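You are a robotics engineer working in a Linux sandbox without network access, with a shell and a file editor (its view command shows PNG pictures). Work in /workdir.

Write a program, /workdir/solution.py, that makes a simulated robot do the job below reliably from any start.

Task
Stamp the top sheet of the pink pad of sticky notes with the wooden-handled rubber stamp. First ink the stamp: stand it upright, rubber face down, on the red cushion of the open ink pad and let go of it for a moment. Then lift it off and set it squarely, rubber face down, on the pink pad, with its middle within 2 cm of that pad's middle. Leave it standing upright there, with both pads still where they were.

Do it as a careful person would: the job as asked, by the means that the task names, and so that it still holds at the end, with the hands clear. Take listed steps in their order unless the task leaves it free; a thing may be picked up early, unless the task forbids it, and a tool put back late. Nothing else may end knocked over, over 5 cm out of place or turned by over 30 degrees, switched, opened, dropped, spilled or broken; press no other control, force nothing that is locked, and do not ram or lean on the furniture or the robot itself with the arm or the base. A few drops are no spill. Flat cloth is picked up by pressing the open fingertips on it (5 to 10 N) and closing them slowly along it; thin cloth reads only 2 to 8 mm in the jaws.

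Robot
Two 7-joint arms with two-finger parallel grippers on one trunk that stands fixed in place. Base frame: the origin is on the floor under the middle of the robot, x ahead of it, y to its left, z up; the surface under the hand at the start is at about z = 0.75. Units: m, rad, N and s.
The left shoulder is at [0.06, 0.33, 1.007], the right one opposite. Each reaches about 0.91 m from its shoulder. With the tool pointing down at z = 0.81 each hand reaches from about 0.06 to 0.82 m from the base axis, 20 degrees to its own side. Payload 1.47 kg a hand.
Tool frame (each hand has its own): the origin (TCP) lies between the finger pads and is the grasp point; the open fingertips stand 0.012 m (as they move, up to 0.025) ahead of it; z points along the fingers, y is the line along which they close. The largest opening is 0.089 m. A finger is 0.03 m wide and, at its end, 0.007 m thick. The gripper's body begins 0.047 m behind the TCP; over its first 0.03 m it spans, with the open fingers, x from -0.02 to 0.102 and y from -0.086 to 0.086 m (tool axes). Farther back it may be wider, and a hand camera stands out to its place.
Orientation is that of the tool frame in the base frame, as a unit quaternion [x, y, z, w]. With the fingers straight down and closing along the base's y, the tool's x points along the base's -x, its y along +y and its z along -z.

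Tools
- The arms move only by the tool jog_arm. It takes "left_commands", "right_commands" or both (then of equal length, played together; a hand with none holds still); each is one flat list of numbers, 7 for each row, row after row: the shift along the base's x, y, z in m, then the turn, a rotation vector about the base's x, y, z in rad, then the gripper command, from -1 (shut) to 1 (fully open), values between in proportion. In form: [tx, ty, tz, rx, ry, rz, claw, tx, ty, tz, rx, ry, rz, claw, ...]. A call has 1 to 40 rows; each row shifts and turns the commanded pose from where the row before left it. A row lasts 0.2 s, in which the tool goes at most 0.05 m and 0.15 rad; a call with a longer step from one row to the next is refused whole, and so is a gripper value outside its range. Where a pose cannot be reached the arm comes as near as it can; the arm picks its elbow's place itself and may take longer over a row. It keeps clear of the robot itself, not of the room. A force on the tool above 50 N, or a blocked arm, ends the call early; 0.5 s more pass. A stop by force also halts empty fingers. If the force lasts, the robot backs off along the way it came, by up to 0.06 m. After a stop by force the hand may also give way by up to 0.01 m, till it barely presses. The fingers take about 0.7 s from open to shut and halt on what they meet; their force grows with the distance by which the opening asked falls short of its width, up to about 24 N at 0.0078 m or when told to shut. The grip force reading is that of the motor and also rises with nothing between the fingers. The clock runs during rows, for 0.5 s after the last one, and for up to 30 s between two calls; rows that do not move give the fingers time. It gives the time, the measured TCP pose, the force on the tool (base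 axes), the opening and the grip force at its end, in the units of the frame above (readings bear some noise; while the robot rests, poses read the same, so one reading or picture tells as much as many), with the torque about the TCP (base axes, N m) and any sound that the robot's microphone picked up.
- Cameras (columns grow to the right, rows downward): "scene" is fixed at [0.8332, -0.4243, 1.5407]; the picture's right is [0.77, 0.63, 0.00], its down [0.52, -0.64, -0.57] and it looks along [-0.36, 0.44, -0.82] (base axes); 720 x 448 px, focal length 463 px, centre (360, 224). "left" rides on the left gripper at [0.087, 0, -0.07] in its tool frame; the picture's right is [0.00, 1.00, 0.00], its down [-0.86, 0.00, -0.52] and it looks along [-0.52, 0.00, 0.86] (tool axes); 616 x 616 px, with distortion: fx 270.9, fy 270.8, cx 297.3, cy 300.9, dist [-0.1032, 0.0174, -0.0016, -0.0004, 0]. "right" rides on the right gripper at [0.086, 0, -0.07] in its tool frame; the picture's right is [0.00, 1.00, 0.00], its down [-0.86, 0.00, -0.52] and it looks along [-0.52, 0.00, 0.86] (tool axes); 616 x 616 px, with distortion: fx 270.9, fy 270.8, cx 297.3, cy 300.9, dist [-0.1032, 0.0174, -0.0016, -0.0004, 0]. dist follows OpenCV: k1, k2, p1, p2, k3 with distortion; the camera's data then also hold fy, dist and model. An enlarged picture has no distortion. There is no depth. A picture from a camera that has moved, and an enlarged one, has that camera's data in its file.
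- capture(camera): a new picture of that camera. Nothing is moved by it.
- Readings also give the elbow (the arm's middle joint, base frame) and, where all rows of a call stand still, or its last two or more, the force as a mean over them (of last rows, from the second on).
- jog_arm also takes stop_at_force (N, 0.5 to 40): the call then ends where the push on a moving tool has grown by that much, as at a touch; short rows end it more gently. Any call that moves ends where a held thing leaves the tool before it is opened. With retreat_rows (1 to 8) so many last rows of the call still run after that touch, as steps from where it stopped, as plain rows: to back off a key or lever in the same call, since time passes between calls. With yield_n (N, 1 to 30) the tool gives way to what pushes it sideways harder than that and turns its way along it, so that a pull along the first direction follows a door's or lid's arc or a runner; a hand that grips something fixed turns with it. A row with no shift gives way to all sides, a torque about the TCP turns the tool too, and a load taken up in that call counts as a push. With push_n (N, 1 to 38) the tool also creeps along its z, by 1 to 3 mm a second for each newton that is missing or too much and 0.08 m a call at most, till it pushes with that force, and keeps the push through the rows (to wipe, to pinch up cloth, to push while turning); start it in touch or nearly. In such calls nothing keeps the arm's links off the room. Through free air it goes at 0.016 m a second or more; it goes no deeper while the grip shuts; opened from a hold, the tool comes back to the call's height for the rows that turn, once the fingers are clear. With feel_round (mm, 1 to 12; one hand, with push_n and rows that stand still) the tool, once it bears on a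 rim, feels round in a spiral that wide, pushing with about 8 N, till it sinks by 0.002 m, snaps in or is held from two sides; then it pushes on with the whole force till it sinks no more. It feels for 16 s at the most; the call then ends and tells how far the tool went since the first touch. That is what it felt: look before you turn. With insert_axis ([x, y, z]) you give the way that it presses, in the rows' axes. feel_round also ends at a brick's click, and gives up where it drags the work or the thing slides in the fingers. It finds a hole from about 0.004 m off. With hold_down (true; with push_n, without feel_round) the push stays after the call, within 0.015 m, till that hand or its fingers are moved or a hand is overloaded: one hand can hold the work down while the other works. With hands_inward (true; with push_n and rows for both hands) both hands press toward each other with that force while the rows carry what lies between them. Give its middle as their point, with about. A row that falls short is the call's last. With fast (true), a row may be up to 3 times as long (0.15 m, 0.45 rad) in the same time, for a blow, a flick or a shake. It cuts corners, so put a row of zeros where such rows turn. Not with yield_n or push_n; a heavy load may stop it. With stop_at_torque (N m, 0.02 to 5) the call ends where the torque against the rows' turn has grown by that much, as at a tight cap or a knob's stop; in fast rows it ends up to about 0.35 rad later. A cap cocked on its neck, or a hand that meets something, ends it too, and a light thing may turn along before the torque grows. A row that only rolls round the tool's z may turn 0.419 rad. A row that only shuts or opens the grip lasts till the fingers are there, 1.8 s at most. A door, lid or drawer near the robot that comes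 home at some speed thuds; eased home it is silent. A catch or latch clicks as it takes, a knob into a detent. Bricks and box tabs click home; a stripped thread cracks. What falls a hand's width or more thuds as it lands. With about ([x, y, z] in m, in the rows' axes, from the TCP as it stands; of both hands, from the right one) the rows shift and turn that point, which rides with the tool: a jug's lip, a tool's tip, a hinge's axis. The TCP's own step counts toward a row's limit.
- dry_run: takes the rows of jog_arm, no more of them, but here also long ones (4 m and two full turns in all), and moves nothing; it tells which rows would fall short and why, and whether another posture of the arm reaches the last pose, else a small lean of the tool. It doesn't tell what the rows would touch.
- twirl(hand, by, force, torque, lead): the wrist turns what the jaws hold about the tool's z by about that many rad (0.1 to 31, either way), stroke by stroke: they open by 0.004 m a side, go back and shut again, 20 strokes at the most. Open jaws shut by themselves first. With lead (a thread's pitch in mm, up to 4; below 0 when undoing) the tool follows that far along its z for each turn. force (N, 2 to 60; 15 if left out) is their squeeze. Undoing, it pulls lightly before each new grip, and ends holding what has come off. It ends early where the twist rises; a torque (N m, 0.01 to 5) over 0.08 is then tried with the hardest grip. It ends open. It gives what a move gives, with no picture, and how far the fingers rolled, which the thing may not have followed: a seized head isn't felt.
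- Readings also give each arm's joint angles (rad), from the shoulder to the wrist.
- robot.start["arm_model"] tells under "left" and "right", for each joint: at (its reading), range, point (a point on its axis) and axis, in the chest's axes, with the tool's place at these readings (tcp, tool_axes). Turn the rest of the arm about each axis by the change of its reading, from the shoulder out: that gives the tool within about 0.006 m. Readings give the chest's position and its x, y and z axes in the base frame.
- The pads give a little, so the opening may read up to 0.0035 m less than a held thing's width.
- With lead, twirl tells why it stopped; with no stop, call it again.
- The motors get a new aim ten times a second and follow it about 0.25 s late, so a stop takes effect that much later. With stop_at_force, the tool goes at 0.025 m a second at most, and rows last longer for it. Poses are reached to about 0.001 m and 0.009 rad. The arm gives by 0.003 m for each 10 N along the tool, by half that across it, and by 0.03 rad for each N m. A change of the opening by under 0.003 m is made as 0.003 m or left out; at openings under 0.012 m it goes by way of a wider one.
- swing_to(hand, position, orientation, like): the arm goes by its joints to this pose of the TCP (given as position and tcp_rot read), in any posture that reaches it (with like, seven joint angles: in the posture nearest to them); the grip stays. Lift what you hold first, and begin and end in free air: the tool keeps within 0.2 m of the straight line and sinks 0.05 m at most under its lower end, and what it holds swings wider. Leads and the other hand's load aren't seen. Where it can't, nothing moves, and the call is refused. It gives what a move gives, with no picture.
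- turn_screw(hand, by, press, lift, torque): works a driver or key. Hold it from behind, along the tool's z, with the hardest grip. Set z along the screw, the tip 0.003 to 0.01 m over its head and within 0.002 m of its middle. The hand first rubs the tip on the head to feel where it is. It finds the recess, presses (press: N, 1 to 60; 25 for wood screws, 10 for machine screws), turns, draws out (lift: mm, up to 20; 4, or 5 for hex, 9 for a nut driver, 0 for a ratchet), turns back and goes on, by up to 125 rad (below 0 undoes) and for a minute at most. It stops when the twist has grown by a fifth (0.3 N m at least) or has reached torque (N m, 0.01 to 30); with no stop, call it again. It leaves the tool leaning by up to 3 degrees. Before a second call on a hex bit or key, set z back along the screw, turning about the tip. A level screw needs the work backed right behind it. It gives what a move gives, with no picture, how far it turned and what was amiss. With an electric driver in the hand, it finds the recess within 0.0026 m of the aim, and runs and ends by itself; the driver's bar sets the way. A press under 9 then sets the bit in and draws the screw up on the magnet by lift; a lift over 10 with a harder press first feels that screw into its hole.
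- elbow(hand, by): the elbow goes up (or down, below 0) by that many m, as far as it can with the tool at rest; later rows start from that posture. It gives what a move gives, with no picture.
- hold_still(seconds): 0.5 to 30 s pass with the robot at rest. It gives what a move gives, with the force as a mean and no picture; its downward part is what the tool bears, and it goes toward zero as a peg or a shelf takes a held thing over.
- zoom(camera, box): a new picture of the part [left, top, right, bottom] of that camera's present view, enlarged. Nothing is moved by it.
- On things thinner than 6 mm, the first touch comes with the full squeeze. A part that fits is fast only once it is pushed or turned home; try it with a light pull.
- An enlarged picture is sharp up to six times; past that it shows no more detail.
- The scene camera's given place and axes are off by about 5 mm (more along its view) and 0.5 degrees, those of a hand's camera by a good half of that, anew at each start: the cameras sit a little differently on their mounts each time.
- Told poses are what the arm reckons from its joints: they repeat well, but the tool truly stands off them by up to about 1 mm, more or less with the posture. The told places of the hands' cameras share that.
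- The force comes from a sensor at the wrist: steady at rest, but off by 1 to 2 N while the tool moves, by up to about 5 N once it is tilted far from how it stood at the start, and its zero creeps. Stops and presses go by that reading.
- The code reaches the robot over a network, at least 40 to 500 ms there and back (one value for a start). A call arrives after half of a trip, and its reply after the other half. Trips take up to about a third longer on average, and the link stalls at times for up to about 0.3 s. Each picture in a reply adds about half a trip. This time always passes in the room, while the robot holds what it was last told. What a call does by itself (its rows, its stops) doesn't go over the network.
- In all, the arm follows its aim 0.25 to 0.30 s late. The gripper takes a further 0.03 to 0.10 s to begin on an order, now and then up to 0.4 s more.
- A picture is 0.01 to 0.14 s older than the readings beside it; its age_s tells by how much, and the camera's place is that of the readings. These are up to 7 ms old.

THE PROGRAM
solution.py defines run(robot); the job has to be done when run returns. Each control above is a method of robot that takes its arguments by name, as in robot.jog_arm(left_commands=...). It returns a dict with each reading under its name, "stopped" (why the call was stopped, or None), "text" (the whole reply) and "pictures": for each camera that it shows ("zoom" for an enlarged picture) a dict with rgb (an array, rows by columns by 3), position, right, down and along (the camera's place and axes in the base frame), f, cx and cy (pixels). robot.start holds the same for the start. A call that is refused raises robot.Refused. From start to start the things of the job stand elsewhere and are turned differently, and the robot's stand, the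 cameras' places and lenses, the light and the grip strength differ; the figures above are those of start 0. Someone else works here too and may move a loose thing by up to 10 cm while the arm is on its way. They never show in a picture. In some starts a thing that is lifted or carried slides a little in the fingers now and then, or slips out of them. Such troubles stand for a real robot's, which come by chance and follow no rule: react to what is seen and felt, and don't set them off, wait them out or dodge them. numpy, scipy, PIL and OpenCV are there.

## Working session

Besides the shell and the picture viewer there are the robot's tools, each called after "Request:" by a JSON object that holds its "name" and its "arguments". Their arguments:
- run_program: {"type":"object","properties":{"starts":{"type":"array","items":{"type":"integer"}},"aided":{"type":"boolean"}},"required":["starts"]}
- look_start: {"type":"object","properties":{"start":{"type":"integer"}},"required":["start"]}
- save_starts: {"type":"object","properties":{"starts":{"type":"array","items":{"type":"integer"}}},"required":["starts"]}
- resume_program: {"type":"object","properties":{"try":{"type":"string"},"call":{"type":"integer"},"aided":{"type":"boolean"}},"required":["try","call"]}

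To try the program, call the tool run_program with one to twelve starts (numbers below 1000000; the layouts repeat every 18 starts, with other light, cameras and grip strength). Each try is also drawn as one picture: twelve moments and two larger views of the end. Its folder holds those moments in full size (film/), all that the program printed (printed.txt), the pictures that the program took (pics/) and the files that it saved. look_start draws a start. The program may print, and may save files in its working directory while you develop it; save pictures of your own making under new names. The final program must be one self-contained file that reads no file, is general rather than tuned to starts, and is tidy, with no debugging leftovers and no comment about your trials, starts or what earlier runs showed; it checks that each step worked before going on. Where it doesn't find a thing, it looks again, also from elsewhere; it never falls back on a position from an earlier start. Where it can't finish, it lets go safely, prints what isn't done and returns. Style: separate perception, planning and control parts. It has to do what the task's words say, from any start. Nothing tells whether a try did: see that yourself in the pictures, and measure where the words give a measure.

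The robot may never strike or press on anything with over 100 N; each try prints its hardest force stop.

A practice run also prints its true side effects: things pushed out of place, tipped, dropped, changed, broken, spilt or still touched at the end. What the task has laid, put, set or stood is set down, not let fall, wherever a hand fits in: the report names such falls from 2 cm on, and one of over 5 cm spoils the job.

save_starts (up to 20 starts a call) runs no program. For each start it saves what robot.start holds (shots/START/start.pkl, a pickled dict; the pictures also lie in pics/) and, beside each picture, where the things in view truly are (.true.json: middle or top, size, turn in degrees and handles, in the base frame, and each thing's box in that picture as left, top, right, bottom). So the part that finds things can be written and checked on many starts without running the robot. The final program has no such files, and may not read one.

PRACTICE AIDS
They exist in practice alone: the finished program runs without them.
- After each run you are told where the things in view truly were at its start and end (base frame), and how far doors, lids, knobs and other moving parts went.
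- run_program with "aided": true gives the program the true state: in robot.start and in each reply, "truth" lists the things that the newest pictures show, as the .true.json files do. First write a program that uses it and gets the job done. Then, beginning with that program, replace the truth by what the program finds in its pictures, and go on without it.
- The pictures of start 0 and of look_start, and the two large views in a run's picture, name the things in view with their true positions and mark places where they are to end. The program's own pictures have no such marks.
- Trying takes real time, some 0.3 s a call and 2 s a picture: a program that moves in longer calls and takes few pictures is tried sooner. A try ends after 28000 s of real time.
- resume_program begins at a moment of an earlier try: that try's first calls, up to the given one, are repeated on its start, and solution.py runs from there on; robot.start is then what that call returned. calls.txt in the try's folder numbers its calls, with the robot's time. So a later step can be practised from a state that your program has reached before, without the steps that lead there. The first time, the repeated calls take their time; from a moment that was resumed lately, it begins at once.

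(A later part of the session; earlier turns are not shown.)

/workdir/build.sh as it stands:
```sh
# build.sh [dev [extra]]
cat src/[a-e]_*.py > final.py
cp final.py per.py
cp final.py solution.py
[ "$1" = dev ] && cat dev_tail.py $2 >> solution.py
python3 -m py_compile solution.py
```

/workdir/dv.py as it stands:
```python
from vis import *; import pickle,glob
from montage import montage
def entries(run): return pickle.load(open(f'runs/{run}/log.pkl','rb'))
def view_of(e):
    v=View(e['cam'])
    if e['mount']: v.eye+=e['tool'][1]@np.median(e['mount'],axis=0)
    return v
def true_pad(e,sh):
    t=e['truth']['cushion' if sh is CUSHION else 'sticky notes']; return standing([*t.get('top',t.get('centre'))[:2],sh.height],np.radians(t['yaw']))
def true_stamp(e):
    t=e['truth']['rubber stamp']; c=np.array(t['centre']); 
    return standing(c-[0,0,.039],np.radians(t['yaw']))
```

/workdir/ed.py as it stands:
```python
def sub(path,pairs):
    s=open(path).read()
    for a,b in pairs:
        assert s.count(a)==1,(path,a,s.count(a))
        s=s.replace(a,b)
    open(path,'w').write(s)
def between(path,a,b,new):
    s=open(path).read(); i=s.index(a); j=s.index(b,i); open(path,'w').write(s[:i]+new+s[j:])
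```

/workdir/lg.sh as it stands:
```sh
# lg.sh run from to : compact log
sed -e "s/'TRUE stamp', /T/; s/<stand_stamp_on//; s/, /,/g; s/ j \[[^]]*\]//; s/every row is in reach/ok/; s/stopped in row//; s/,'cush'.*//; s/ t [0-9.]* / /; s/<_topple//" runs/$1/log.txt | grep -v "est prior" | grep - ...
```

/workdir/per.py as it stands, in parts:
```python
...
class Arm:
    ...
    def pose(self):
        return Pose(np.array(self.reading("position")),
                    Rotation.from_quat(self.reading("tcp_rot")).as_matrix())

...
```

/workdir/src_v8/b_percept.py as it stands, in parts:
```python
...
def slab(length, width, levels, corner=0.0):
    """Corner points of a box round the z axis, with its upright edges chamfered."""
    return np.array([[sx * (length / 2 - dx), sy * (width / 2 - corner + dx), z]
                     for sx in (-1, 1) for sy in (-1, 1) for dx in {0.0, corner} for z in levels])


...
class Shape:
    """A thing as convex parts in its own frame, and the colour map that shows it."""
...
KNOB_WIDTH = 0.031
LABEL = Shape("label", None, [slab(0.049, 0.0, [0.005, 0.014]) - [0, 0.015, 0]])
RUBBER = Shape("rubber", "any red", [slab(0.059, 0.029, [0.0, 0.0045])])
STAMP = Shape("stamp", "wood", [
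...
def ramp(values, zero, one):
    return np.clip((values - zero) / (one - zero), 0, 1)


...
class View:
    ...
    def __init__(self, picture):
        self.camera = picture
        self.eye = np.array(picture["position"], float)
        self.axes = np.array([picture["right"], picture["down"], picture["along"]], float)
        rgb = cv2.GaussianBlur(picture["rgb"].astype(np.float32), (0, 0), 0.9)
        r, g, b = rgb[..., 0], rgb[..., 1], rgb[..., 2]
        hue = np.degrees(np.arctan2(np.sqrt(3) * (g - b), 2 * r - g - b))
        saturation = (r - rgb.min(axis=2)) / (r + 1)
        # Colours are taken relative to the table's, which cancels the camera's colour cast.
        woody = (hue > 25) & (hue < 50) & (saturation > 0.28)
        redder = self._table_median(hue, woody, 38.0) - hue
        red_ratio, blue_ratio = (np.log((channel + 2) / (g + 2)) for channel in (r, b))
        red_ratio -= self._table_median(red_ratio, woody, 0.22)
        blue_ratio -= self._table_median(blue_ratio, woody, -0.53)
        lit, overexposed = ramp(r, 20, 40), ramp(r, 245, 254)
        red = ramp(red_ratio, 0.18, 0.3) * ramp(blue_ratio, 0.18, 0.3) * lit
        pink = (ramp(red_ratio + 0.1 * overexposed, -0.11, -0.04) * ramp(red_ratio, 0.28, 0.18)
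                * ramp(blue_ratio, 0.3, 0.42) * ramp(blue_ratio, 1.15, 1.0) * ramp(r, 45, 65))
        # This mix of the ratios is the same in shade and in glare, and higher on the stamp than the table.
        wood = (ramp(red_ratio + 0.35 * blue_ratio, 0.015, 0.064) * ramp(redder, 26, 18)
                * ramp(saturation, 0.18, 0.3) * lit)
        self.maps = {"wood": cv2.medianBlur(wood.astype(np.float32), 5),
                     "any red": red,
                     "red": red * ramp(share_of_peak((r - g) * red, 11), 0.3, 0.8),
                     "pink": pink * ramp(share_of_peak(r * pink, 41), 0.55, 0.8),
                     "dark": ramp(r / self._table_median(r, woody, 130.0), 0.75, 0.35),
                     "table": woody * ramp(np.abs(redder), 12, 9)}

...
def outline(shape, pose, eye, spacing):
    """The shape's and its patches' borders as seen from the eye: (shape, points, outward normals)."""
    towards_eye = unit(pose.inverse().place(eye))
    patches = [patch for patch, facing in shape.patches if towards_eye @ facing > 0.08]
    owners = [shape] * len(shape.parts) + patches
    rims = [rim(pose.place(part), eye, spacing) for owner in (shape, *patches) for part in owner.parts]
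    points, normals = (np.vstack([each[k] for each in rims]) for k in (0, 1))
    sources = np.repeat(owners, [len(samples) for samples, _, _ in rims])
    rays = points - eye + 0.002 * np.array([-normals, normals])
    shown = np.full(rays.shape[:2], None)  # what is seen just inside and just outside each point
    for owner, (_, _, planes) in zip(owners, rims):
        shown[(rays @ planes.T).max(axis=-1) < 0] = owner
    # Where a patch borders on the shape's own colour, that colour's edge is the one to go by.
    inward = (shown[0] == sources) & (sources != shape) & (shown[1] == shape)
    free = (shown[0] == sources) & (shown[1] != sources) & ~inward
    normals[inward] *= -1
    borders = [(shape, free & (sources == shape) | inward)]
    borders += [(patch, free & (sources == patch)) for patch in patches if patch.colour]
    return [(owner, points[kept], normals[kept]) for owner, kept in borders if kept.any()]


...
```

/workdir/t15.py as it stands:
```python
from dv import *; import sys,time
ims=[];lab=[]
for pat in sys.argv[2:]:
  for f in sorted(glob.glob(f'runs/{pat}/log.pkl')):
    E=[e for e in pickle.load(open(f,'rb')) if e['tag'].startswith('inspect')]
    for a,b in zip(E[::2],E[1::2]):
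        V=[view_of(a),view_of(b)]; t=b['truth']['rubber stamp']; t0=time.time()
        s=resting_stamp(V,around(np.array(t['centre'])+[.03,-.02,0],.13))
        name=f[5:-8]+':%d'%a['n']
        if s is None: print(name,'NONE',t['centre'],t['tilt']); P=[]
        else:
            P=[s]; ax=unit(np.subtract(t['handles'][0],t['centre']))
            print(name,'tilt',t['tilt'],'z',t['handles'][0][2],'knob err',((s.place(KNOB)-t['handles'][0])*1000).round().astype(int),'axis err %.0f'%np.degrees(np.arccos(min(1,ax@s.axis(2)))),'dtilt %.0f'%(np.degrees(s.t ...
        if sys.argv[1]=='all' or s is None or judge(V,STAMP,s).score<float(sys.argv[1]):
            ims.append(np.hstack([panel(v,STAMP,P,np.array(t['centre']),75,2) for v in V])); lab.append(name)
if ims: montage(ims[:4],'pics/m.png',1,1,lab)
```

```bash
cd /workdir && cp src/b_percept.py /tmp/b0.py && python3 - <<'E'
from ed import *
sub('src/b_percept.py',[
('LABEL = Shape("label", None,','LABEL = Shape("label", "white",'),
('[0.0, 0.0045]','[0.0, 0.003]'),
('''                     "dark": ramp(''','''                     "white": ramp(red_ratio, -0.06, -0.12) * ramp(blue_ratio, 0.25, 0.4) * ramp(r, 90, 130),
                     "dark": ramp('''),
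('''    # Where a patch borders on the shape's own colour, that colour's edge is the one to go by.
    inward = (shown[0] == sources) & (sources != shape) & (shown[1] == shape)
''','''    # A patch in shade shows by where the shape's colour ends; its own colour needs light from above.
    shaded = [patch for patch, facing in shape.patches if pose.rotation[2] @ facing < 0.5]
    inward = (shown[0] == sources) & np.isin(sources, shaded) & (shown[1] == shape)
'''),
("for patch in patches if patch.colour]","for patch in patches]"),
])
E
sh build.sh; python3 t15.py 0 '012_*' '011_start8' '010_*' 2>&1 | grep -v "tilt 0 z"
```

```text
012_start10:40 tilt 98 z 0.769 knob err [-1  0 -1] axis err 2 dtilt -1 scores [0.69, 0.71] sup 0.70 4.2s
012_start10:68 tilt 89 z 0.766 knob err [-3  1  1] axis err 2 dtilt 1 scores [0.54, 0.52] sup 0.57 4.0s
012_start10:79 tilt 89 z 0.766 knob err [-2  1  2] axis err 2 dtilt 0 scores [0.58, 0.51] sup 0.62 4.8s
012_start12:39 tilt 89 z 0.766 knob err [-4  3 -1] axis err 2 dtilt -1 scores [0.6, 0.75] sup 0.68 3.9s
012_start13:44 tilt 89 z 0.766 knob err [0 0 1] axis err 1 dtilt 0 scores [0.63, 0.61] sup 0.73 3.2s
012_start13:68 tilt 89 z 0.766 knob err [-1  0  0] axis err 0 dtilt 1 scores [0.75, 0.57] sup 0.70 4.0s
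012_start4:40 tilt 89 z 0.766 knob err [2 4 3] axis err 4 dtilt -3 scores [0.55, 0.63] sup 0.69 2.7s
012_start5:18 tilt 89 z 0.766 knob err [1 1 4] axis err 4 dtilt -3 scores [0.54, 0.77] sup 0.67 2.9s
012_start5:38 tilt 89 z 0.766 knob err [1 1 4] axis err 3 dtilt -2 scores [0.57, 0.8] sup 0.67 3.6s
012_start5:55 tilt 89 z 0.766 knob err [2 0 1] axis err 2 dtilt -1 scores [0.6, 0.79] sup 0.75 3.7s
012_start5:72 tilt 89 z 0.766 knob err [2 0 2] axis err 2 dtilt 0 scores [0.57, 0.73] sup 0.71 3.6s
012_start5:88 tilt 89 z 0.766 knob err [ 2 -1  5] axis err 4 dtilt -3 scores [0.7, 0.75] sup 0.71 3.4s
012_start5:114 tilt 89 z 0.766 knob err [0 0 1] axis err 1 dtilt 1 scores [0.56, 0.73] sup 0.73 3.6s
012_start6:18 tilt 107 z 0.765 knob err [0 1 1] axis err 18 dtilt -17 scores [0.4, 0.65] sup 0.51 2.8s
012_start6:35 tilt 107 z 0.765 knob err [ 1  1 -2] axis err 4 dtilt -3 scores [0.5, 0.66] sup 0.63 2.9s
012_start6:59 tilt 89 z 0.766 knob err [1 1 0] axis err 3 dtilt -2 scores [0.64, 0.69] sup 0.83 3.6s
012_start6:75 tilt 89 z 0.766 knob err [ 0  1 -1] axis err 2 dtilt -1 scores [0.62, 0.67] sup 0.84 3.6s
012_start7:19 tilt 90 z 0.781 knob err [-1  0  1] axis err 4 dtilt -3 scores [0.64, 0.79] sup 0.77 2.5s
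012_start9:18 tilt 102 z 0.769 knob err [ 0 -1  1] axis err 6 dtilt -5 scores [0.83, 0.52] sup 0.70 2.4s
011_start8:39 tilt 89 z 0.766 knob err [ 0  3 -3] axis err 3 dtilt 3 scores [0.78, 0.89] sup 0.83 3.4s
011_start8:50 tilt 89 z 0.766 knob err [-1  2 -4] axis err 4 dtilt 5 scores [0.76, 0.89] sup 0.81 3.7s
010_start0:65 tilt 89 z 0.766 knob err [-3 -1  2] axis err 5 dtilt -3 scores [0.48, 0.63] sup 0.59 4.3s
010_start3:20 tilt 74 z 0.781 knob err [-4  1 -6] axis err 2 dtilt 2 scores [0.73, 0.66] sup 0.73 2.6s
```

```bash
cd /workdir && python3 t15.py all '012_start6' >/dev/null; python3 t16.py '009_*' '008_*' '012_*' 2>&1 | cut -c1-400
```

```text
check_hold 20 min [0.43 0.48] p5 [0.55 0.48] med [0.66 0.66 2.06 0.48] p95 [4.9 2.6] max [6.1 4.2]
check_standing 20 min [0.56 0.52] p5 [0.67 0.54] med [0.77 0.64 2.66 0.7 ] p95 [5.8 6.4] max [6.4 8.2]
hover_over_stamp 24 min [0.54 0.58] p5 [0.66 0.61] med [0.77 0.77 2.98 0.61] p95 [5.  5.3] max [5.  6.8]
pick_up 22 min [0.54 0.63] p5 [0.62 0.64] med [0.79 0.82 1.85 0.4 ] p95 [5. 1.] max [5.9 2. ]
[('012_start11', 53, [0.7, 0.52, 6.36, 0.24]), ('012_start12', 21, [0.77, 0.63, 2.21, 6.04]), ('012_start13', 31, [0.72, 0.58, 3.28, 6.77]), ('012_start13', 89, [0.43, 0.48, 0.34, 2.48]), ('012_start14', 60, [0.79, 0.59, 1.3, 6.32]), ('012_start4', 27, [0.77, 0.62, 4.61, 5.56]), ('012_start5', 157, [0.81, 0.63, 6.13, 0.74]), ('012_start6', 119, [0.68, 0.54, 2.56, 8.21])]
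```

View /workdir/pics/m.png

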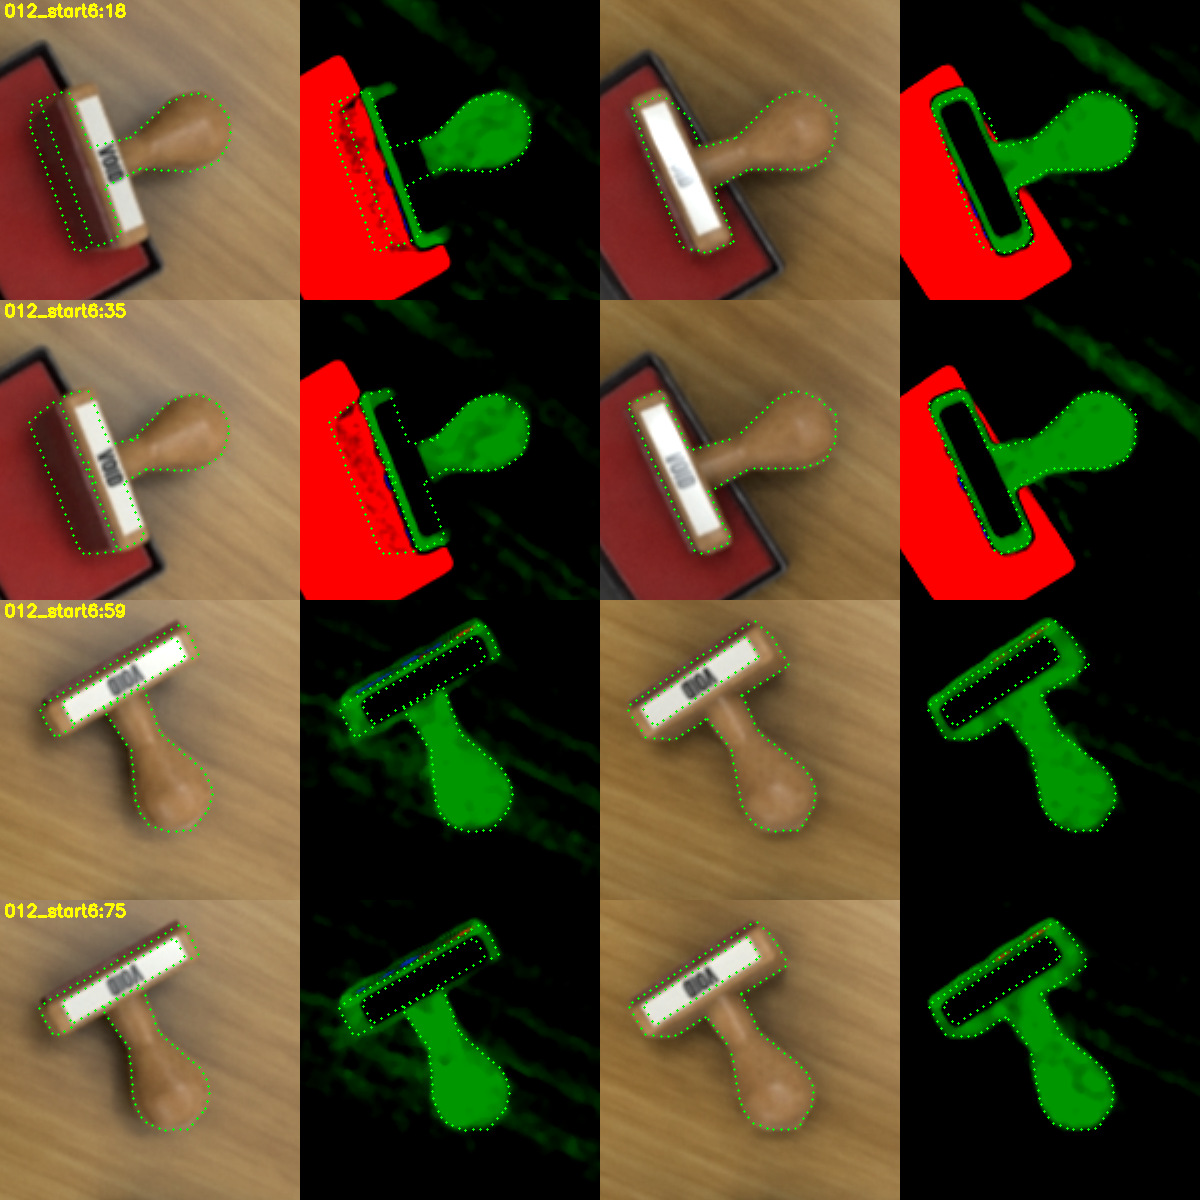

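```bash
cd /workdir && cp /tmp/b0.py src/b_percept.py && python3 - <<'E'
from ed import *
sub('src/b_percept.py',[
('LABEL = Shape("label", None, [slab(0.049, 0.0, [0.005, 0.014]) - [0, 0.015, 0]])','LABEL = Shape("label", "white", [slab(0.049, 0.0, [0.005, 0.014]) - [0, 0.015, 0]])'),
('[0.0, 0.0045]','[0.0, 0.003]'),
('''                     "dark": ramp(''','''                     "white": ramp(red_ratio, -0.06, -0.12) * ramp(blue_ratio, 0.25, 0.4) * ramp(r, 90, 130),
                     "dark": ramp('''),
('''    # Where a patch borders on the shape's own colour, that colour's edge is the one to go by.
    inward = (shown[0] == sources) & (sources != shape) & (shown[1] == shape)
''','''    # Facing sideways, a white patch takes on the table's colour: it shows by where the shape's ends.
    dull = [patch for patch, facing in shape.patches
            if patch.colour == "white" and pose.rotation[2] @ facing < 0.5]
    inward = (shown[0] == sources) & np.isin(sources, dull) & (shown[1] == shape)
'''),
("for patch in patches if patch.colour]","for patch in patches if patch not in dull]"),
])
E
sh build.sh; python3 t15.py 0 '012_*' '011_start8' '010_*' 2>&1 | grep -v "tilt 0 z"; python3 t16.py '009_*' '008_*' '012_*' 2>&1 | cut -c1-400
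```

```text
012_start10:40 tilt 98 z 0.769 knob err [-1  0 -1] axis err 2 dtilt -1 scores [0.83, 0.71] sup 0.78 4.2s
012_start10:68 tilt 89 z 0.766 knob err [-3  1  1] axis err 2 dtilt 1 scores [0.54, 0.52] sup 0.57 4.4s
012_start10:79 tilt 89 z 0.766 knob err [-2  1  2] axis err 2 dtilt 0 scores [0.58, 0.51] sup 0.62 4.0s
012_start12:39 tilt 89 z 0.766 knob err [-4  3 -1] axis err 2 dtilt -1 scores [0.6, 0.87] sup 0.76 3.5s
012_start13:44 tilt 89 z 0.766 knob err [0 0 1] axis err 1 dtilt 0 scores [0.63, 0.61] sup 0.73 3.6s
012_start13:68 tilt 89 z 0.766 knob err [-1  0  0] axis err 0 dtilt 1 scores [0.75, 0.57] sup 0.70 4.9s
012_start4:40 tilt 89 z 0.766 knob err [2 4 3] axis err 4 dtilt -3 scores [0.55, 0.64] sup 0.69 3.3s
012_start5:18 tilt 89 z 0.766 knob err [1 1 4] axis err 3 dtilt -2 scores [0.51, 0.78] sup 0.63 3.4s
012_start5:38 tilt 89 z 0.766 knob err [1 1 4] axis err 5 dtilt -4 scores [0.52, 0.82] sup 0.66 4.4s
012_start5:55 tilt 89 z 0.766 knob err [2 0 1] axis err 1 dtilt 0 scores [0.65, 0.77] sup 0.76 4.0s
012_start5:72 tilt 89 z 0.766 knob err [2 0 2] axis err 2 dtilt 0 scores [0.64, 0.73] sup 0.70 4.1s
012_start5:88 tilt 89 z 0.766 knob err [ 2 -1  5] axis err 4 dtilt -3 scores [0.7, 0.73] sup 0.70 3.7s
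012_start5:114 tilt 89 z 0.766 knob err [0 0 1] axis err 1 dtilt 1 scores [0.56, 0.73] sup 0.73 3.9s
012_start6:18 tilt 107 z 0.765 knob err [ 1  1 -1] axis err 5 dtilt -5 scores [0.51, 0.55] sup 0.58 3.4s
012_start6:35 tilt 107 z 0.765 knob err [ 1  1 -2] axis err 6 dtilt -5 scores [0.48, 0.71] sup 0.66 3.2s
012_start6:59 tilt 89 z 0.766 knob err [1 1 0] axis err 3 dtilt -2 scores [0.64, 0.69] sup 0.83 4.2s
012_start6:75 tilt 89 z 0.766 knob err [ 0  1 -1] axis err 2 dtilt -1 scores [0.62, 0.67] sup 0.84 4.2s
012_start7:19 tilt 90 z 0.781 knob err [-1  0  1] axis err 4 dtilt -3 scores [0.64, 0.79] sup 0.77 2.9s
012_start9:18 tilt 102 z 0.769 knob err [ 0 -1  1] axis err 6 dtilt -5 scores [0.83, 0.52] sup 0.69 2.9s
011_start8:39 tilt 89 z 0.766 knob err [ 0  3 -3] axis err 3 dtilt 3 scores [0.78, 0.89] sup 0.83 3.5s
011_start8:50 tilt 89 z 0.766 knob err [-1  2 -4] axis err 4 dtilt 5 scores [0.76, 0.89] sup 0.81 3.8s
010_start0:65 tilt 89 z 0.766 knob err [-4 -1  2] axis err 5 dtilt -4 scores [0.6, 0.6] sup 0.64 4.2s
010_start3:20 tilt 74 z 0.781 knob err [-4  1 -6] axis err 2 dtilt 2 scores [0.73, 0.66] sup 0.73 2.7s
check_hold 20 min [0.43 0.48] p5 [0.55 0.54] med [0.69 0.68 2.06 0.66] p95 [4.9 2.6] max [6.1 4.2]
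check_standing 20 min [0.56 0.59] p5 [0.67 0.59] med [0.81 0.7  2.94 0.47] p95 [6.  2.7] max [6.4 6.3]
hover_over_stamp 24 min [0.66 0.62] p5 [0.74 0.63] med [0.83 0.83 2.65 0.51] p95 [5.1 1.5] max [6.3 2.2]
pick_up 22 min [0.54 0.63] p5 [0.62 0.64] med [0.82 0.85 1.85 0.44] p95 [5.3 1.4] max [5.9 2. ]
[('012_start10', 103, [0.56, 0.59, 6.02, 1.93]), ('012_start11', 37, [0.82, 0.8, 6.29, 0.42]), ('012_start11', 53, [0.76, 0.61, 6.38, 0.13]), ('012_start13', 89, [0.43, 0.48, 0.34, 2.48]), ('012_start14', 60, [0.79, 0.59, 1.3, 6.32]), ('012_start5', 157, [0.81, 0.63, 6.13, 0.74])]
```

```bash
cd /workdir && sh build.sh dev && cat summ.py
```

```text
import sys,glob,re,ast,numpy as np
for pat in sys.argv[1:]:
  for d in sorted(glob.glob(f'runs/{pat}'),key=lambda d:(d[:8],int(d.split('start')[1]))):
    L=open(d+'/log.txt').read().split('\n'); T=[(l.split()[0],l.split()[3],ast.literal_eval(l[l.index("('TRUE"):])) for l in L if "('TRUE" in l]
    notes=[]
    for (n0,w0,a),(n1,w1,b) in zip(T,T[1:]):
        for i,k in ((6,'cush'),(9,'notes')):
            m=np.hypot(*np.subtract(a[i],b[i]))
            if m>.003: notes.append(f'{k} moved {m:.3f}@{n1}')
        if w0.startswith('hover_over_stamp') and np.hypot(*np.subtract(a[1],b[1])[:2])>.004: notes.append(f'stamp moved@{n1}')
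    f=[l for l in L if 'est locate3 stamp' in l][:1]; h=[l for l in L if 'est locate1 stamp' in l][:1]
    big=[l.split('est ')[1][:12]+l[l.index('ERR'):] for l in L if 'ERR' in l and 'locate3' not in l and np.abs(ast.literal_eval(re.search(r'ERR (\[.*?\])',l).group(1))).max()>6]
    ink=[b for n,w,b in T if w.startswith('check_standing')]
    off=['%d/%d°'%(1000*np.hypot(*np.subtract(b[1][:2],b[6] if b[1][2]>.801 else b[9])),abs((b[2]-(b[7] if b[1][2]>.801 else b[10])+45)%90-45)) for b in ink]
    tilts=[b[3] for n,w,b in T if w.startswith('check_hold')]
    print(d[5:],'set',off,'held tilt',max(tilts or [0]),notes,[l[18:60] for l in L if l.startswith('>>> Try')],[l for l in L if 'Not done' in l or 'REFUSED' in l or 'fall short' in l][:2],'BIG',big[:3] if big else '')
```

Request:
{"name": "run_program", "arguments": {"starts": [15,16,17,19,22,23,25,27,30,34,200,201], "aided": true}}

```text
start 15: the program ran to its end; ended at 68 s after 42 calls; force stops 0; side effects: none; picture: runs/013_start15/film.png
truly, at the start (base frame, m): rubber stamp middle [0.566, -0.323, 0.789], turned -85.0 degrees; ink pad top [0.521, 0.046, 0.764], turned -177.0 degrees; sticky notes middle [0.624, -0.423, 0.755], turned 42.0 degrees; ink pad middle [0.523, 0.01, 0.758], turned -177.0 degrees; marker pen middle [0.515, -0.285, 0.759], turned -86.0 degrees; order card middle [0.718, 0.065, 0.75], its own corners [[0.685, 0.131, 0.75], [0.676, 0.004, 0.75], [0.751, -0.001, 0.75], [0.76, 0.126, 0.75]], 100% lying open
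truly, at the end (base frame, m): rubber stamp middle [0.625, -0.423, 0.799], turned 42.0 degrees; ink pad top [0.521, 0.046, 0.764], turned -177.0 degrees; sticky notes middle [0.624, -0.423, 0.755], turned 42.0 degrees; marker pen middle [0.515, -0.285, 0.759], turned -86.0 degrees
Done: the inked stamp stands on the pink pad.

start 16: the program ran to its end; ended at 79 s after 44 calls; force stops 0; side effects: none; picture: runs/013_start16/film.png
truly, at the start (base frame, m): rubber stamp middle [0.676, 0.076, 0.789], turned -85.0 degrees; ink pad top [0.559, 0.132, 0.764], turned -6.0 degrees; sticky notes middle [0.604, -0.144, 0.755], turned 101.0 degrees; marker pen middle [0.442, -0.07, 0.759], turned -86.0 degrees; ink pad middle [0.563, 0.168, 0.758], turned -6.0 degrees; order card middle [0.768, 0.165, 0.75], its own corners [[0.735, 0.231, 0.75], [0.726, 0.104, 0.75], [0.801, 0.099, 0.75], [0.81, 0.226, 0.75]], 100% lying open
truly, at the end (base frame, m): rubber stamp middle [0.603, -0.14, 0.799], turned 11.0 degrees; ink pad top [0.559, 0.132, 0.764], turned -6.0 degrees; sticky notes middle [0.604, -0.144, 0.755], turned 101.0 degrees; marker pen middle [0.442, -0.07, 0.759], turned -86.0 degrees; ink pad middle [0.563, 0.168, 0.758], turned -6.0 degrees; order card middle [0.768, 0.165, 0.75], its own corners [[0.735, 0.231, 0.75], [0.726, 0.104, 0.75], [0.801, 0.099, 0.75], [0.81, 0.226, 0.75]], 100% lying open
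Done: the inked stamp stands on the pink pad.

start 17: the program ran to its end; ended at 69 s after 43 calls; force stops 0; side effects: none; picture: runs/013_start17/film.png
truly, at the start (base frame, m): rubber stamp middle [0.599, -0.092, 0.789], turned -85.0 degrees; ink pad top [0.535, 0.101, 0.764], turned -138.0 degrees; sticky notes middle [0.689, -0.103, 0.755], turned -81.0 degrees; marker pen middle [0.515, -0.212, 0.759], turned -86.0 degrees; ink pad middle [0.559, 0.074, 0.758], turned -138.0 degrees; order card middle [0.718, 0.065, 0.75], its own corners [[0.685, 0.131, 0.75], [0.676, 0.004, 0.75], [0.751, -0.001, 0.75], [0.76, 0.126, 0.75]], 100% lying open
truly, at the end (base frame, m): rubber stamp middle [0.685, -0.104, 0.799], turned -168.0 degrees; ink pad top [0.535, 0.101, 0.764], turned -138.0 degrees; sticky notes middle [0.689, -0.103, 0.755], turned -81.0 degrees; order card middle [0.718, 0.065, 0.75], its own corners [[0.685, 0.131, 0.75], [0.676, 0.004, 0.75], [0.751, -0.001, 0.75], [0.76, 0.126, 0.75]], 100% lying open; marker pen middle [0.515, -0.212, 0.759], turned -86.0 degrees; ink pad middle [0.559, 0.074, 0.758], turned -138.0 degrees
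Done: the inked stamp stands on the pink pad.

start 19: the program ran to its end; ended at 91 s after 62 calls; force stops 0; side effects: none; picture: runs/013_start19/film.png
truly, at the start (base frame, m): rubber stamp middle [0.517, -0.083, 0.789], turned -85.0 degrees; ink pad top [0.543, 0.13, 0.764], turned 76.0 degrees; sticky notes middle [0.645, -0.119, 0.755], turned -140.0 degrees; ink pad middle [0.508, 0.139, 0.758], turned 76.0 degrees; order card middle [0.668, 0.115, 0.75], its own corners [[0.635, 0.181, 0.75], [0.626, 0.054, 0.75], [0.701, 0.049, 0.75], [0.71, 0.176, 0.75]], 100% lying open; marker pen middle [0.399, -0.12, 0.759], turned -86.0 degrees
truly, at the end (base frame, m): rubber stamp middle [0.647, -0.119, 0.799], turned -142.0 degrees; ink pad top [0.543, 0.13, 0.764], turned 76.0 degrees; sticky notes middle [0.645, -0.119, 0.755], turned -140.0 degrees; order card middle [0.668, 0.115, 0.75], its own corners [[0.635, 0.181, 0.75], [0.626, 0.054, 0.75], [0.701, 0.049, 0.75], [0.71, 0.176, 0.75]], 100% lying open; marker pen middle [0.399, -0.12, 0.759], turned -86.0 degrees; ink pad middle [0.508, 0.139, 0.758], turned 76.0 degrees
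Trying again: stopped in row 11 (right hand): the held thing left the tool; the commanded pose is now the measured one
Done: the inked stamp stands on the pink pad.

start 22: the program ran to its end; ended at 212 s after 130 calls; force stops 0; side effects: none; picture: runs/013_start22/film.png
truly, at the start (base frame, m): rubber stamp middle [0.762, -0.101, 0.789], turned -85.0 degrees; ink pad top [0.559, 0.093, 0.764], turned 123.0 degrees; sticky notes middle [0.573, -0.458, 0.755], turned -46.0 degrees; marker pen middle [0.515, -0.25, 0.759], turned -86.0 degrees; ink pad middle [0.529, 0.073, 0.758], turned 123.0 degrees
truly, at the end (base frame, m): rubber stamp middle [0.575, -0.461, 0.799], turned -129.0 degrees; ink pad top [0.559, 0.093, 0.764], turned 123.0 degrees; sticky notes middle [0.573, -0.458, 0.755], turned -46.0 degrees; marker pen middle [0.515, -0.25, 0.759], turned -86.0 degrees
Trying again: stopped in row 6 (right hand): the held thing left the tool; the commanded pose is now the measured one
Trying again: stopped in row 15 (right hand): the held thing left the tool; the commanded pose is now the measured one
Trying again: the fallen stamp needs another grip
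Trying again: the fingers met something on their way to the knob
Done: the inked stamp stands on the pink pad.

start 23: the program ran to its end; ended at 68 s after 42 calls; force stops 0; side effects: none; picture: runs/013_start23/film.png
truly, at the start (base frame, m): rubber stamp middle [0.558, -0.025, 0.789], turned -85.0 degrees; ink pad top [0.722, -0.057, 0.764], turned -75.0 degrees; sticky notes middle [0.66, -0.431, 0.755], turned 155.0 degrees; marker pen middle [0.515, -0.272, 0.759], turned -86.0 degrees; order card middle [0.718, 0.115, 0.75], its own corners [[0.685, 0.181, 0.75], [0.676, 0.054, 0.75], [0.751, 0.049, 0.75], [0.76, 0.176, 0.75]], 100% lying open; ink pad middle [0.757, -0.047, 0.758], turned -75.0 degrees
truly, at the end (base frame, m): rubber stamp middle [0.66, -0.427, 0.799], turned -119.0 degrees; ink pad top [0.722, -0.057, 0.764], turned -75.0 degrees; sticky notes middle [0.66, -0.431, 0.755], turned 155.0 degrees; marker pen middle [0.515, -0.272, 0.759], turned -86.0 degrees; ink pad middle [0.757, -0.047, 0.758], turned -75.0 degrees
Done: the inked stamp stands on the pink pad.

start 25: the program ran to its end; ended at 72 s after 43 calls; force stops 0; side effects: none; picture: runs/013_start25/film.png
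truly, at the start (base frame, m): rubber stamp middle [0.647, 0.09, 0.789], turned -85.0 degrees; ink pad top [0.432, 0.132, 0.764], turned -90.0 degrees; sticky notes middle [0.74, -0.031, 0.755], turned 143.0 degrees; marker pen middle [0.408, -0.12, 0.759], turned -86.0 degrees; ink pad middle [0.468, 0.132, 0.758], turned -90.0 degrees; order card middle [0.768, 0.115, 0.75], its own corners [[0.735, 0.181, 0.75], [0.726, 0.054, 0.75], [0.801, 0.049, 0.75], [0.81, 0.176, 0.75]], 100% lying open
truly, at the end (base frame, m): rubber stamp middle [0.738, -0.03, 0.799], turned -38.0 degrees; ink pad top [0.432, 0.132, 0.764], turned -90.0 degrees; sticky notes middle [0.74, -0.031, 0.755], turned 143.0 degrees; order card middle [0.768, 0.115, 0.75], its own corners [[0.735, 0.181, 0.75], [0.726, 0.054, 0.75], [0.801, 0.049, 0.75], [0.81, 0.176, 0.75]], 100% lying open; ink pad middle [0.468, 0.132, 0.758], turned -90.0 degrees; marker pen middle [0.408, -0.12, 0.759], turned -86.0 degrees
Done: the inked stamp stands on the pink pad.

start 27: the program ran to its end; ended at 66 s after 42 calls; force stops 0; side effects: none; picture: runs/013_start27/film.png
truly, at the start (base frame, m): rubber stamp middle [0.407, 0.015, 0.789], turned -85.0 degrees; ink pad top [0.609, -0.012, 0.764], turned 51.0 degrees; sticky notes middle [0.59, -0.279, 0.755], turned 130.0 degrees; ink pad middle [0.581, 0.011, 0.758], turned 51.0 degrees; marker pen middle [0.372, -0.12, 0.759], turned -86.0 degrees; order card middle [0.768, 0.115, 0.75], its own corners [[0.735, 0.181, 0.75], [0.726, 0.054, 0.75], [0.801, 0.049, 0.75], [0.81, 0.176, 0.75]], 100% lying open
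truly, at the end (base frame, m): rubber stamp middle [0.591, -0.279, 0.799], turned -140.0 degrees; ink pad top [0.609, -0.012, 0.764], turned 51.0 degrees; sticky notes middle [0.59, -0.279, 0.755], turned 130.0 degrees; marker pen middle [0.372, -0.12, 0.759], turned -86.0 degrees; ink pad middle [0.581, 0.011, 0.758], turned 51.0 degrees
Done: the inked stamp stands on the pink pad.

start 30: the program ran to its end; ended at 60 s after 42 calls; force stops 0; side effects: none; picture: runs/013_start30/film.png
truly, at the start (base frame, m): rubber stamp middle [0.632, -0.228, 0.789], turned -85.0 degrees; ink pad top [0.553, 0.136, 0.764], turned -57.0 degrees; sticky notes middle [0.677, -0.07, 0.755], turned -99.0 degrees; ink pad middle [0.583, 0.156, 0.758], turned -57.0 degrees; order card middle [0.718, 0.165, 0.75], its own corners [[0.685, 0.231, 0.75], [0.676, 0.104, 0.75], [0.751, 0.099, 0.75], [0.76, 0.226, 0.75]], 100% lying open; marker pen middle [0.515, -0.192, 0.759], turned -86.0 degrees
truly, at the end (base frame, m): rubber stamp middle [0.676, -0.069, 0.799], turned -99.0 degrees; ink pad top [0.553, 0.136, 0.764], turned -57.0 degrees; sticky notes middle [0.677, -0.07, 0.755], turned -99.0 degrees; marker pen middle [0.515, -0.192, 0.759], turned -86.0 degrees; ink pad middle [0.583, 0.156, 0.758], turned -57.0 degrees; order card middle [0.718, 0.165, 0.75], its own corners [[0.685, 0.231, 0.75], [0.676, 0.104, 0.75], [0.751, 0.099, 0.75], [0.76, 0.226, 0.75]], 100% lying open
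Done: the inked stamp stands on the pink pad.

start 34: the program ran to its end; ended at 72 s after 44 calls; force stops 0; side effects: none; picture: runs/013_start34/film.png
truly, at the start (base frame, m): rubber stamp middle [0.676, 0.076, 0.789], turned -85.0 degrees; ink pad top [0.559, 0.132, 0.764], turned -6.0 degrees; sticky notes middle [0.604, -0.144, 0.755], turned 101.0 degrees; marker pen middle [0.442, -0.07, 0.759], turned -86.0 degrees; ink pad middle [0.563, 0.168, 0.758], turned -6.0 degrees; order card middle [0.768, 0.165, 0.75], its own corners [[0.735, 0.231, 0.75], [0.726, 0.104, 0.75], [0.801, 0.099, 0.75], [0.81, 0.226, 0.75]], 100% lying open
truly, at the end (base frame, m): rubber stamp middle [0.606, -0.145, 0.799], turned 13.0 degrees; ink pad top [0.559, 0.132, 0.764], turned -6.0 degrees; sticky notes middle [0.604, -0.144, 0.755], turned 101.0 degrees; marker pen middle [0.442, -0.07, 0.759], turned -86.0 degrees; ink pad middle [0.563, 0.168, 0.758], turned -6.0 degrees; order card middle [0.768, 0.165, 0.75], its own corners [[0.735, 0.231, 0.75], [0.726, 0.104, 0.75], [0.801, 0.099, 0.75], [0.81, 0.226, 0.75]], 100% lying open
Done: the inked stamp stands on the pink pad.

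start 200: the program ran to its end; ended at 63 s after 42 calls; force stops 0; side effects: none; picture: runs/013_start200/film.png
truly, at the start (base frame, m): rubber stamp middle [0.608, 0.014, 0.789], turned -85.0 degrees; ink pad top [0.486, 0.079, 0.764], turned -164.0 degrees; sticky notes middle [0.595, -0.279, 0.755], turned -23.0 degrees; marker pen middle [0.381, -0.12, 0.759], turned -86.0 degrees; ink pad middle [0.496, 0.044, 0.758], turned -164.0 degrees; order card middle [0.668, 0.115, 0.75], its own corners [[0.635, 0.181, 0.75], [0.626, 0.054, 0.75], [0.701, 0.049, 0.75], [0.71, 0.176, 0.75]], 100% lying open
truly, at the end (base frame, m): rubber stamp middle [0.596, -0.278, 0.799], turned 157.0 degrees; ink pad top [0.486, 0.079, 0.764], turned -164.0 degrees; sticky notes middle [0.595, -0.279, 0.755], turned -23.0 degrees; marker pen middle [0.381, -0.12, 0.759], turned -86.0 degrees; ink pad middle [0.496, 0.044, 0.758], turned -164.0 degrees; order card middle [0.668, 0.115, 0.75], its own corners [[0.635, 0.181, 0.75], [0.626, 0.054, 0.75], [0.701, 0.049, 0.75], [0.71, 0.176, 0.75]], 100% lying open
Done: the inked stamp stands on the pink pad.

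start 201: the program ran to its end; ended at 118 s after 66 calls; force stops 0; side effects: none; picture: runs/013_start201/film.png
truly, at the start (base frame, m): rubber stamp middle [0.698, 0.026, 0.789], turned -85.0 degrees; ink pad top [0.619, 0.178, 0.764], turned 110.0 degrees; sticky notes middle [0.579, -0.282, 0.755], turned 118.0 degrees; marker pen middle [0.432, -0.07, 0.759], turned -86.0 degrees; ink pad middle [0.585, 0.166, 0.758], turned 110.0 degrees; order card middle [0.718, 0.165, 0.75], its own corners [[0.685, 0.231, 0.75], [0.676, 0.104, 0.75], [0.751, 0.099, 0.75], [0.76, 0.226, 0.75]], 100% lying open
truly, at the end (base frame, m): rubber stamp middle [0.583, -0.29, 0.799], turned -55.0 degrees; ink pad top [0.619, 0.178, 0.764], turned 110.0 degrees; sticky notes middle [0.585, -0.291, 0.755], turned 125.0 degrees; marker pen middle [0.432, -0.07, 0.759], turned -86.0 degrees
Trying again: stopped in row 16 (right hand): the held thing left the tool; the commanded pose is now the measured one
Done: the inked stamp stands on the pink pad.
```

```bash
cd /workdir && python3 summ.py '013_*' | cut -c1-330; sh lg.sh 013_start201 1 900 | sed -n '/held thing/,$p' | grep -v "^[0-9]* jog_a r [a-z_<]* \[[^S]*$" | head -60; echo; sh lg.sh 013_start22 1 900 | grep -E "resting|plan|>>>|STOP|capture .* (pick_up|inspect)|REFUSED|short"| cut -c1-140
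```

```text
013_start15 set ['0/1°', '1/0°'] held tilt 0 [] [] [] BIG 
013_start16 set ['1/0°', '4/0°'] held tilt 0 [] [] [] BIG 
013_start17 set ['0/0°', '4/3°'] held tilt 7 [] [] [] BIG 
013_start19 set ['1/0°', '2/2°'] held tilt 1 [] ['stopped in row 11 (right hand): the held t'] [] BIG 
013_start22 set ['5/1°', '3/7°'] held tilt 4 [] ['stopped in row 6 (right hand): the held th', 'stopped in row 15 (right hand): the held t', 'the fallen stamp needs another grip', 'the fingers met something on their way to '] [] BIG 
013_start23 set ['0/0°', '4/4°'] held tilt 3 [] [] [] BIG 
013_start25 set ['1/0°', '2/1°'] held tilt 0 [] [] [] BIG 
013_start27 set ['2/0°', '1/0°'] held tilt 0 [] [] [] BIG 
013_start30 set ['1/0°', '1/0°'] held tilt 1 [] [] [] BIG 
013_start34 set ['2/0°', '2/2°'] held tilt 3 [] [] [] BIG 
013_start200 set ['1/1°', '1/0°'] held tilt 0 [] [] [] BIG 
013_start201 set ['2/1°', '2/0°'] held tilt 31 ['notes moved 0.011@55'] ['stopped in row 16 (right hand): the held t'] [] BIG ['prior stamp ERR [-4, 11, 3] 1', 'prior stamp ERR [-4, 8, 8] 1', 'prior stamp ERR [-4, 6, 8] 1']
33 jog_a r carry_over<hover_over [0.586,-0.182,0.856] open 0.0 22.5 F [0.3,0.0,0.1] STOP  16 (right hand): the held thing left the tool; the commanded
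>>> Trying again:  16 (right hand): the held thing left the tool; the commanded pose is now the measured one
36 swing r inspect [0.531,-0.135,0.97] open 0.0888 0.1 F [0.3,-0.3,0.1] 
38 capture right inspect (T[0.508,-0.191,0.772],37.0,108,[0.491,-0.203,0.766]
      est none ink cushion
      est locate1 pink pad [0.576,-0.284,0.76] yaw 28 tilt 0 ERR [-3,-2,0] -0 score 0.99/1.00
40 capture right inspect (T[0.508,-0.191,0.772],37.0,108,[0.491,-0.203,0.766]
      est none ink cushion
      est locate1 pink pad [0.576,-0.285,0.76] yaw 28 tilt 0 ERR [-3,-3,0] -0 score 0.99/0.98
      est resting stamp [0.532,-0.17,0.782] yaw -141 tilt 108 ERR [-4,-3,-1] 2 knob err [-4,-4,-2] true tilt 108 score 0.56
42 swing r choose_carry<hover_over_stamp [0.48,-0.214,0.97] open 0.0888 0.1 F [0.2,-0.1,0.3] 
      plan right heading -140 lean -65->43 wind 0.43->1.93 slack 0.412 0.244 cost 1.51
45 capture right hover_over_stamp<pick_up (T[0.508,-0.191,0.772],37.0,108,[0.491,-0.203,0.766]
      est locate1 stamp [0.534,-0.173,0.782] yaw -143 tilt 108 ERR [-3,-5,-1] -0 score 0.61/0.57
      plan right heading -140 lean -65->43 wind 0.43->1.92 slack 0.412 0.233 cost 1.53
50 capture right stamp_at_fingers<pick_up (T[0.508,-0.191,0.772],37.0,108,[0.491,-0.203,0.766]
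55 capture right check_hold<hover_over (T[0.581,-0.295,0.828],-63.0,31,[0.577,-0.284,0.847]
      est held stamp [0.589,-0.313,0.8] yaw -65 tilt 30 ERR [0,0,6] -2
      est locate1 pink pad [0.585,-0.293,0.76] yaw 34 tilt 0 ERR [0,-2,0] 0 score 0.89/0.87
58 capture right check_hold<hover_over (T[0.585,-0.291,0.826],-55.0,1,[0.585,-0.29,0.848]
      est held stamp [0.587,-0.295,0.787] yaw -56 tilt 2 ERR [2,-2,0] -1
      est locate1 pink pad [0.585,-0.293,0.76] yaw 34 tilt 0 ERR [0,-2,0] 0 score 0.87/0.87
60 jog_a r put_on [0.579,-0.286,0.84] open 0.0315 27.9 F [0.4,-0.2,0.6] STOP  8 (right hand): the force on the tool changed by as much as was asked; t
62 capture right check_hold<put_on (T[0.582,-0.29,0.799],-55.0,1,[0.582,-0.29,0.821]
      est held stamp [0.585,-0.294,0.76] yaw -55 tilt 2 ERR [2,-4,0] 0
      est locate1 pink pad [0.585,-0.293,0.76] yaw 34 tilt 0 ERR [0,-2,0] -1 score 0.81/0.85
65 capture right check_standing (T[0.583,-0.29,0.799],-55.0,0,[0.583,-0.29,0.821]
      est locate1 pink pad [0.585,-0.294,0.76] yaw 34 tilt 0 ERR [0,-3,0] -1 score 0.80/0.84
      est locate1 stamp [0.585,-0.294,0.76] yaw -52 tilt 0 ERR [2,-4,0] 3 score 0.83/0.66
>>> Done: the inked stamp stands on the pink pad.
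cpu 14.1

      plan right heading -20 lean 25->25 wind 2.48->2.55 slack 0.053 0.141 cost 0.76
      plan right heading -30 lean 25->25 wind 2.30->2.42 slack 0.050 0.133 cost 0.69
13 jog_a r carry_over<hover_over [0.679,-0.016,0.856] open 0.0 22.6 F [0.6,0.3,0.0] STOP  6 (right hand): the held thing left the tool; the 
>>> Trying again:  6 (right hand): the held thing left the tool; the commanded pose is now the measured one
18 capture right inspect (T[0.655,-0.05,0.766],-104.0,89,[0.634,-0.044,0.766]
20 capture right inspect (T[0.655,-0.05,0.766],-104.0,89,[0.634,-0.044,0.766]
      est resting stamp [0.693,-0.061,0.764] yaw -175 tilt 89 ERR [0,-1,-1] -71 knob err [0,-2,-1] true tilt 89 score 0.73
      plan left heading 170 lean -65->24 wind 0.41->1.05 slack 0.190 0.085 cost 2.39
      plan left heading 170 lean -65->24 wind 0.41->1.05 slack 0.188 0.087 cost 2.24
38 jog_a l put_on [0.572,0.099,0.831] open 0.0312 27.9 F [0.2,-0.6,0.7] STOP  7 (left hand): the force on the tool changed by as much as was
      plan right heading 110 lean 10->10 wind -1.92->-0.73 slack 0.077 0.144 cost 0.05
      plan right heading 110 lean 10->10 wind -1.92->-0.80 slack 0.078 0.146 cost 0.04
57 jog_a r carry_over<hover_over [0.576,-0.221,0.856] open 0.0 19.1 F [-0.4,-0.4,-0.2] STOP  15 (right hand): the held thing left the tool; 
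>>> Trying again:  15 (right hand): the held thing left the tool; the commanded pose is now the measured one
62 capture right inspect (T[0.607,-0.159,0.766],-112.0,89,[0.627,-0.167,0.766]
64 capture right inspect (T[0.607,-0.159,0.766],-112.0,89,[0.627,-0.167,0.766]
      est resting stamp [0.571,-0.145,0.766] yaw -133 tilt 88 ERR [0,-1,2] -21 knob err [0,-2,3] true tilt 89 score 0.66
      plan right heading 170 lean 10->10 wind -0.45->-2.51 slack 0.093 0.191 cost 0.72
      plan right heading 170 lean 10->10 wind -0.45->-2.51 slack 0.090 0.191 cost 0.66
76 jog_a r put_aside [0.611,-0.193,0.782] open 0.0307 28.0 F [0.2,-0.4,0.3] STOP  12 (right hand): the force on the tool changed by as much 
>>> Trying again: the fallen stamp needs another grip
84 capture right inspect (T[0.632,-0.175,0.766],128.0,89,[0.615,-0.188,0.766]
86 capture right inspect (T[0.632,-0.175,0.766],128.0,89,[0.615,-0.188,0.766]
      est resting stamp [0.662,-0.151,0.767] yaw 46 tilt 90 ERR [-1,0,1] -82 knob err [-1,-1,1] true tilt 89 score 0.66
      plan right heading -140 lean -65->25 wind 0.46->1.02 slack 0.296 0.117 cost 0.60
      plan right heading -140 lean -65->25 wind 0.46->1.02 slack 0.297 0.125 cost 0.55
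95 jog_a r pick_up [0.607,-0.197,0.78] open 0.052 0.1 F [0.6,-1.1,0.1] STOP  22 (right hand): the force on the tool changed by as much as wa
>>> Trying again: the fingers met something on their way to the knob
100 capture right inspect (T[0.632,-0.175,0.766],128.0,89,[0.615,-0.188,0.766]
102 capture right inspect (T[0.632,-0.175,0.766],128.0,89,[0.615,-0.188,0.766]
      est resting stamp [0.663,-0.151,0.766] yaw 122 tilt 89 ERR [0,0,1] -6 knob err [0,0,1] true tilt 89 score 0.67
      plan right heading -150 lean -50->39 wind 0.28->0.98 slack 0.297 0.102 cost 1.21
      plan right heading -160 lean -65->24 wind 0.10->0.98 slack 0.293 0.178 cost 0.89
      plan right heading -130 lean -50->39 wind 0.63->2.56 slack 0.276 0.299 cost 1.66
      plan right heading -130 lean -50->39 wind 0.63->2.57 slack 0.278 0.294 cost 1.65
124 jog_a r put_on [0.564,-0.451,0.833] open 0.0305 27.9 F [0.7,0.8,0.2] STOP  8 (right hand): the force on the tool changed by as much as w
>>> Done: the inked stamp stands on the pink pad.
```

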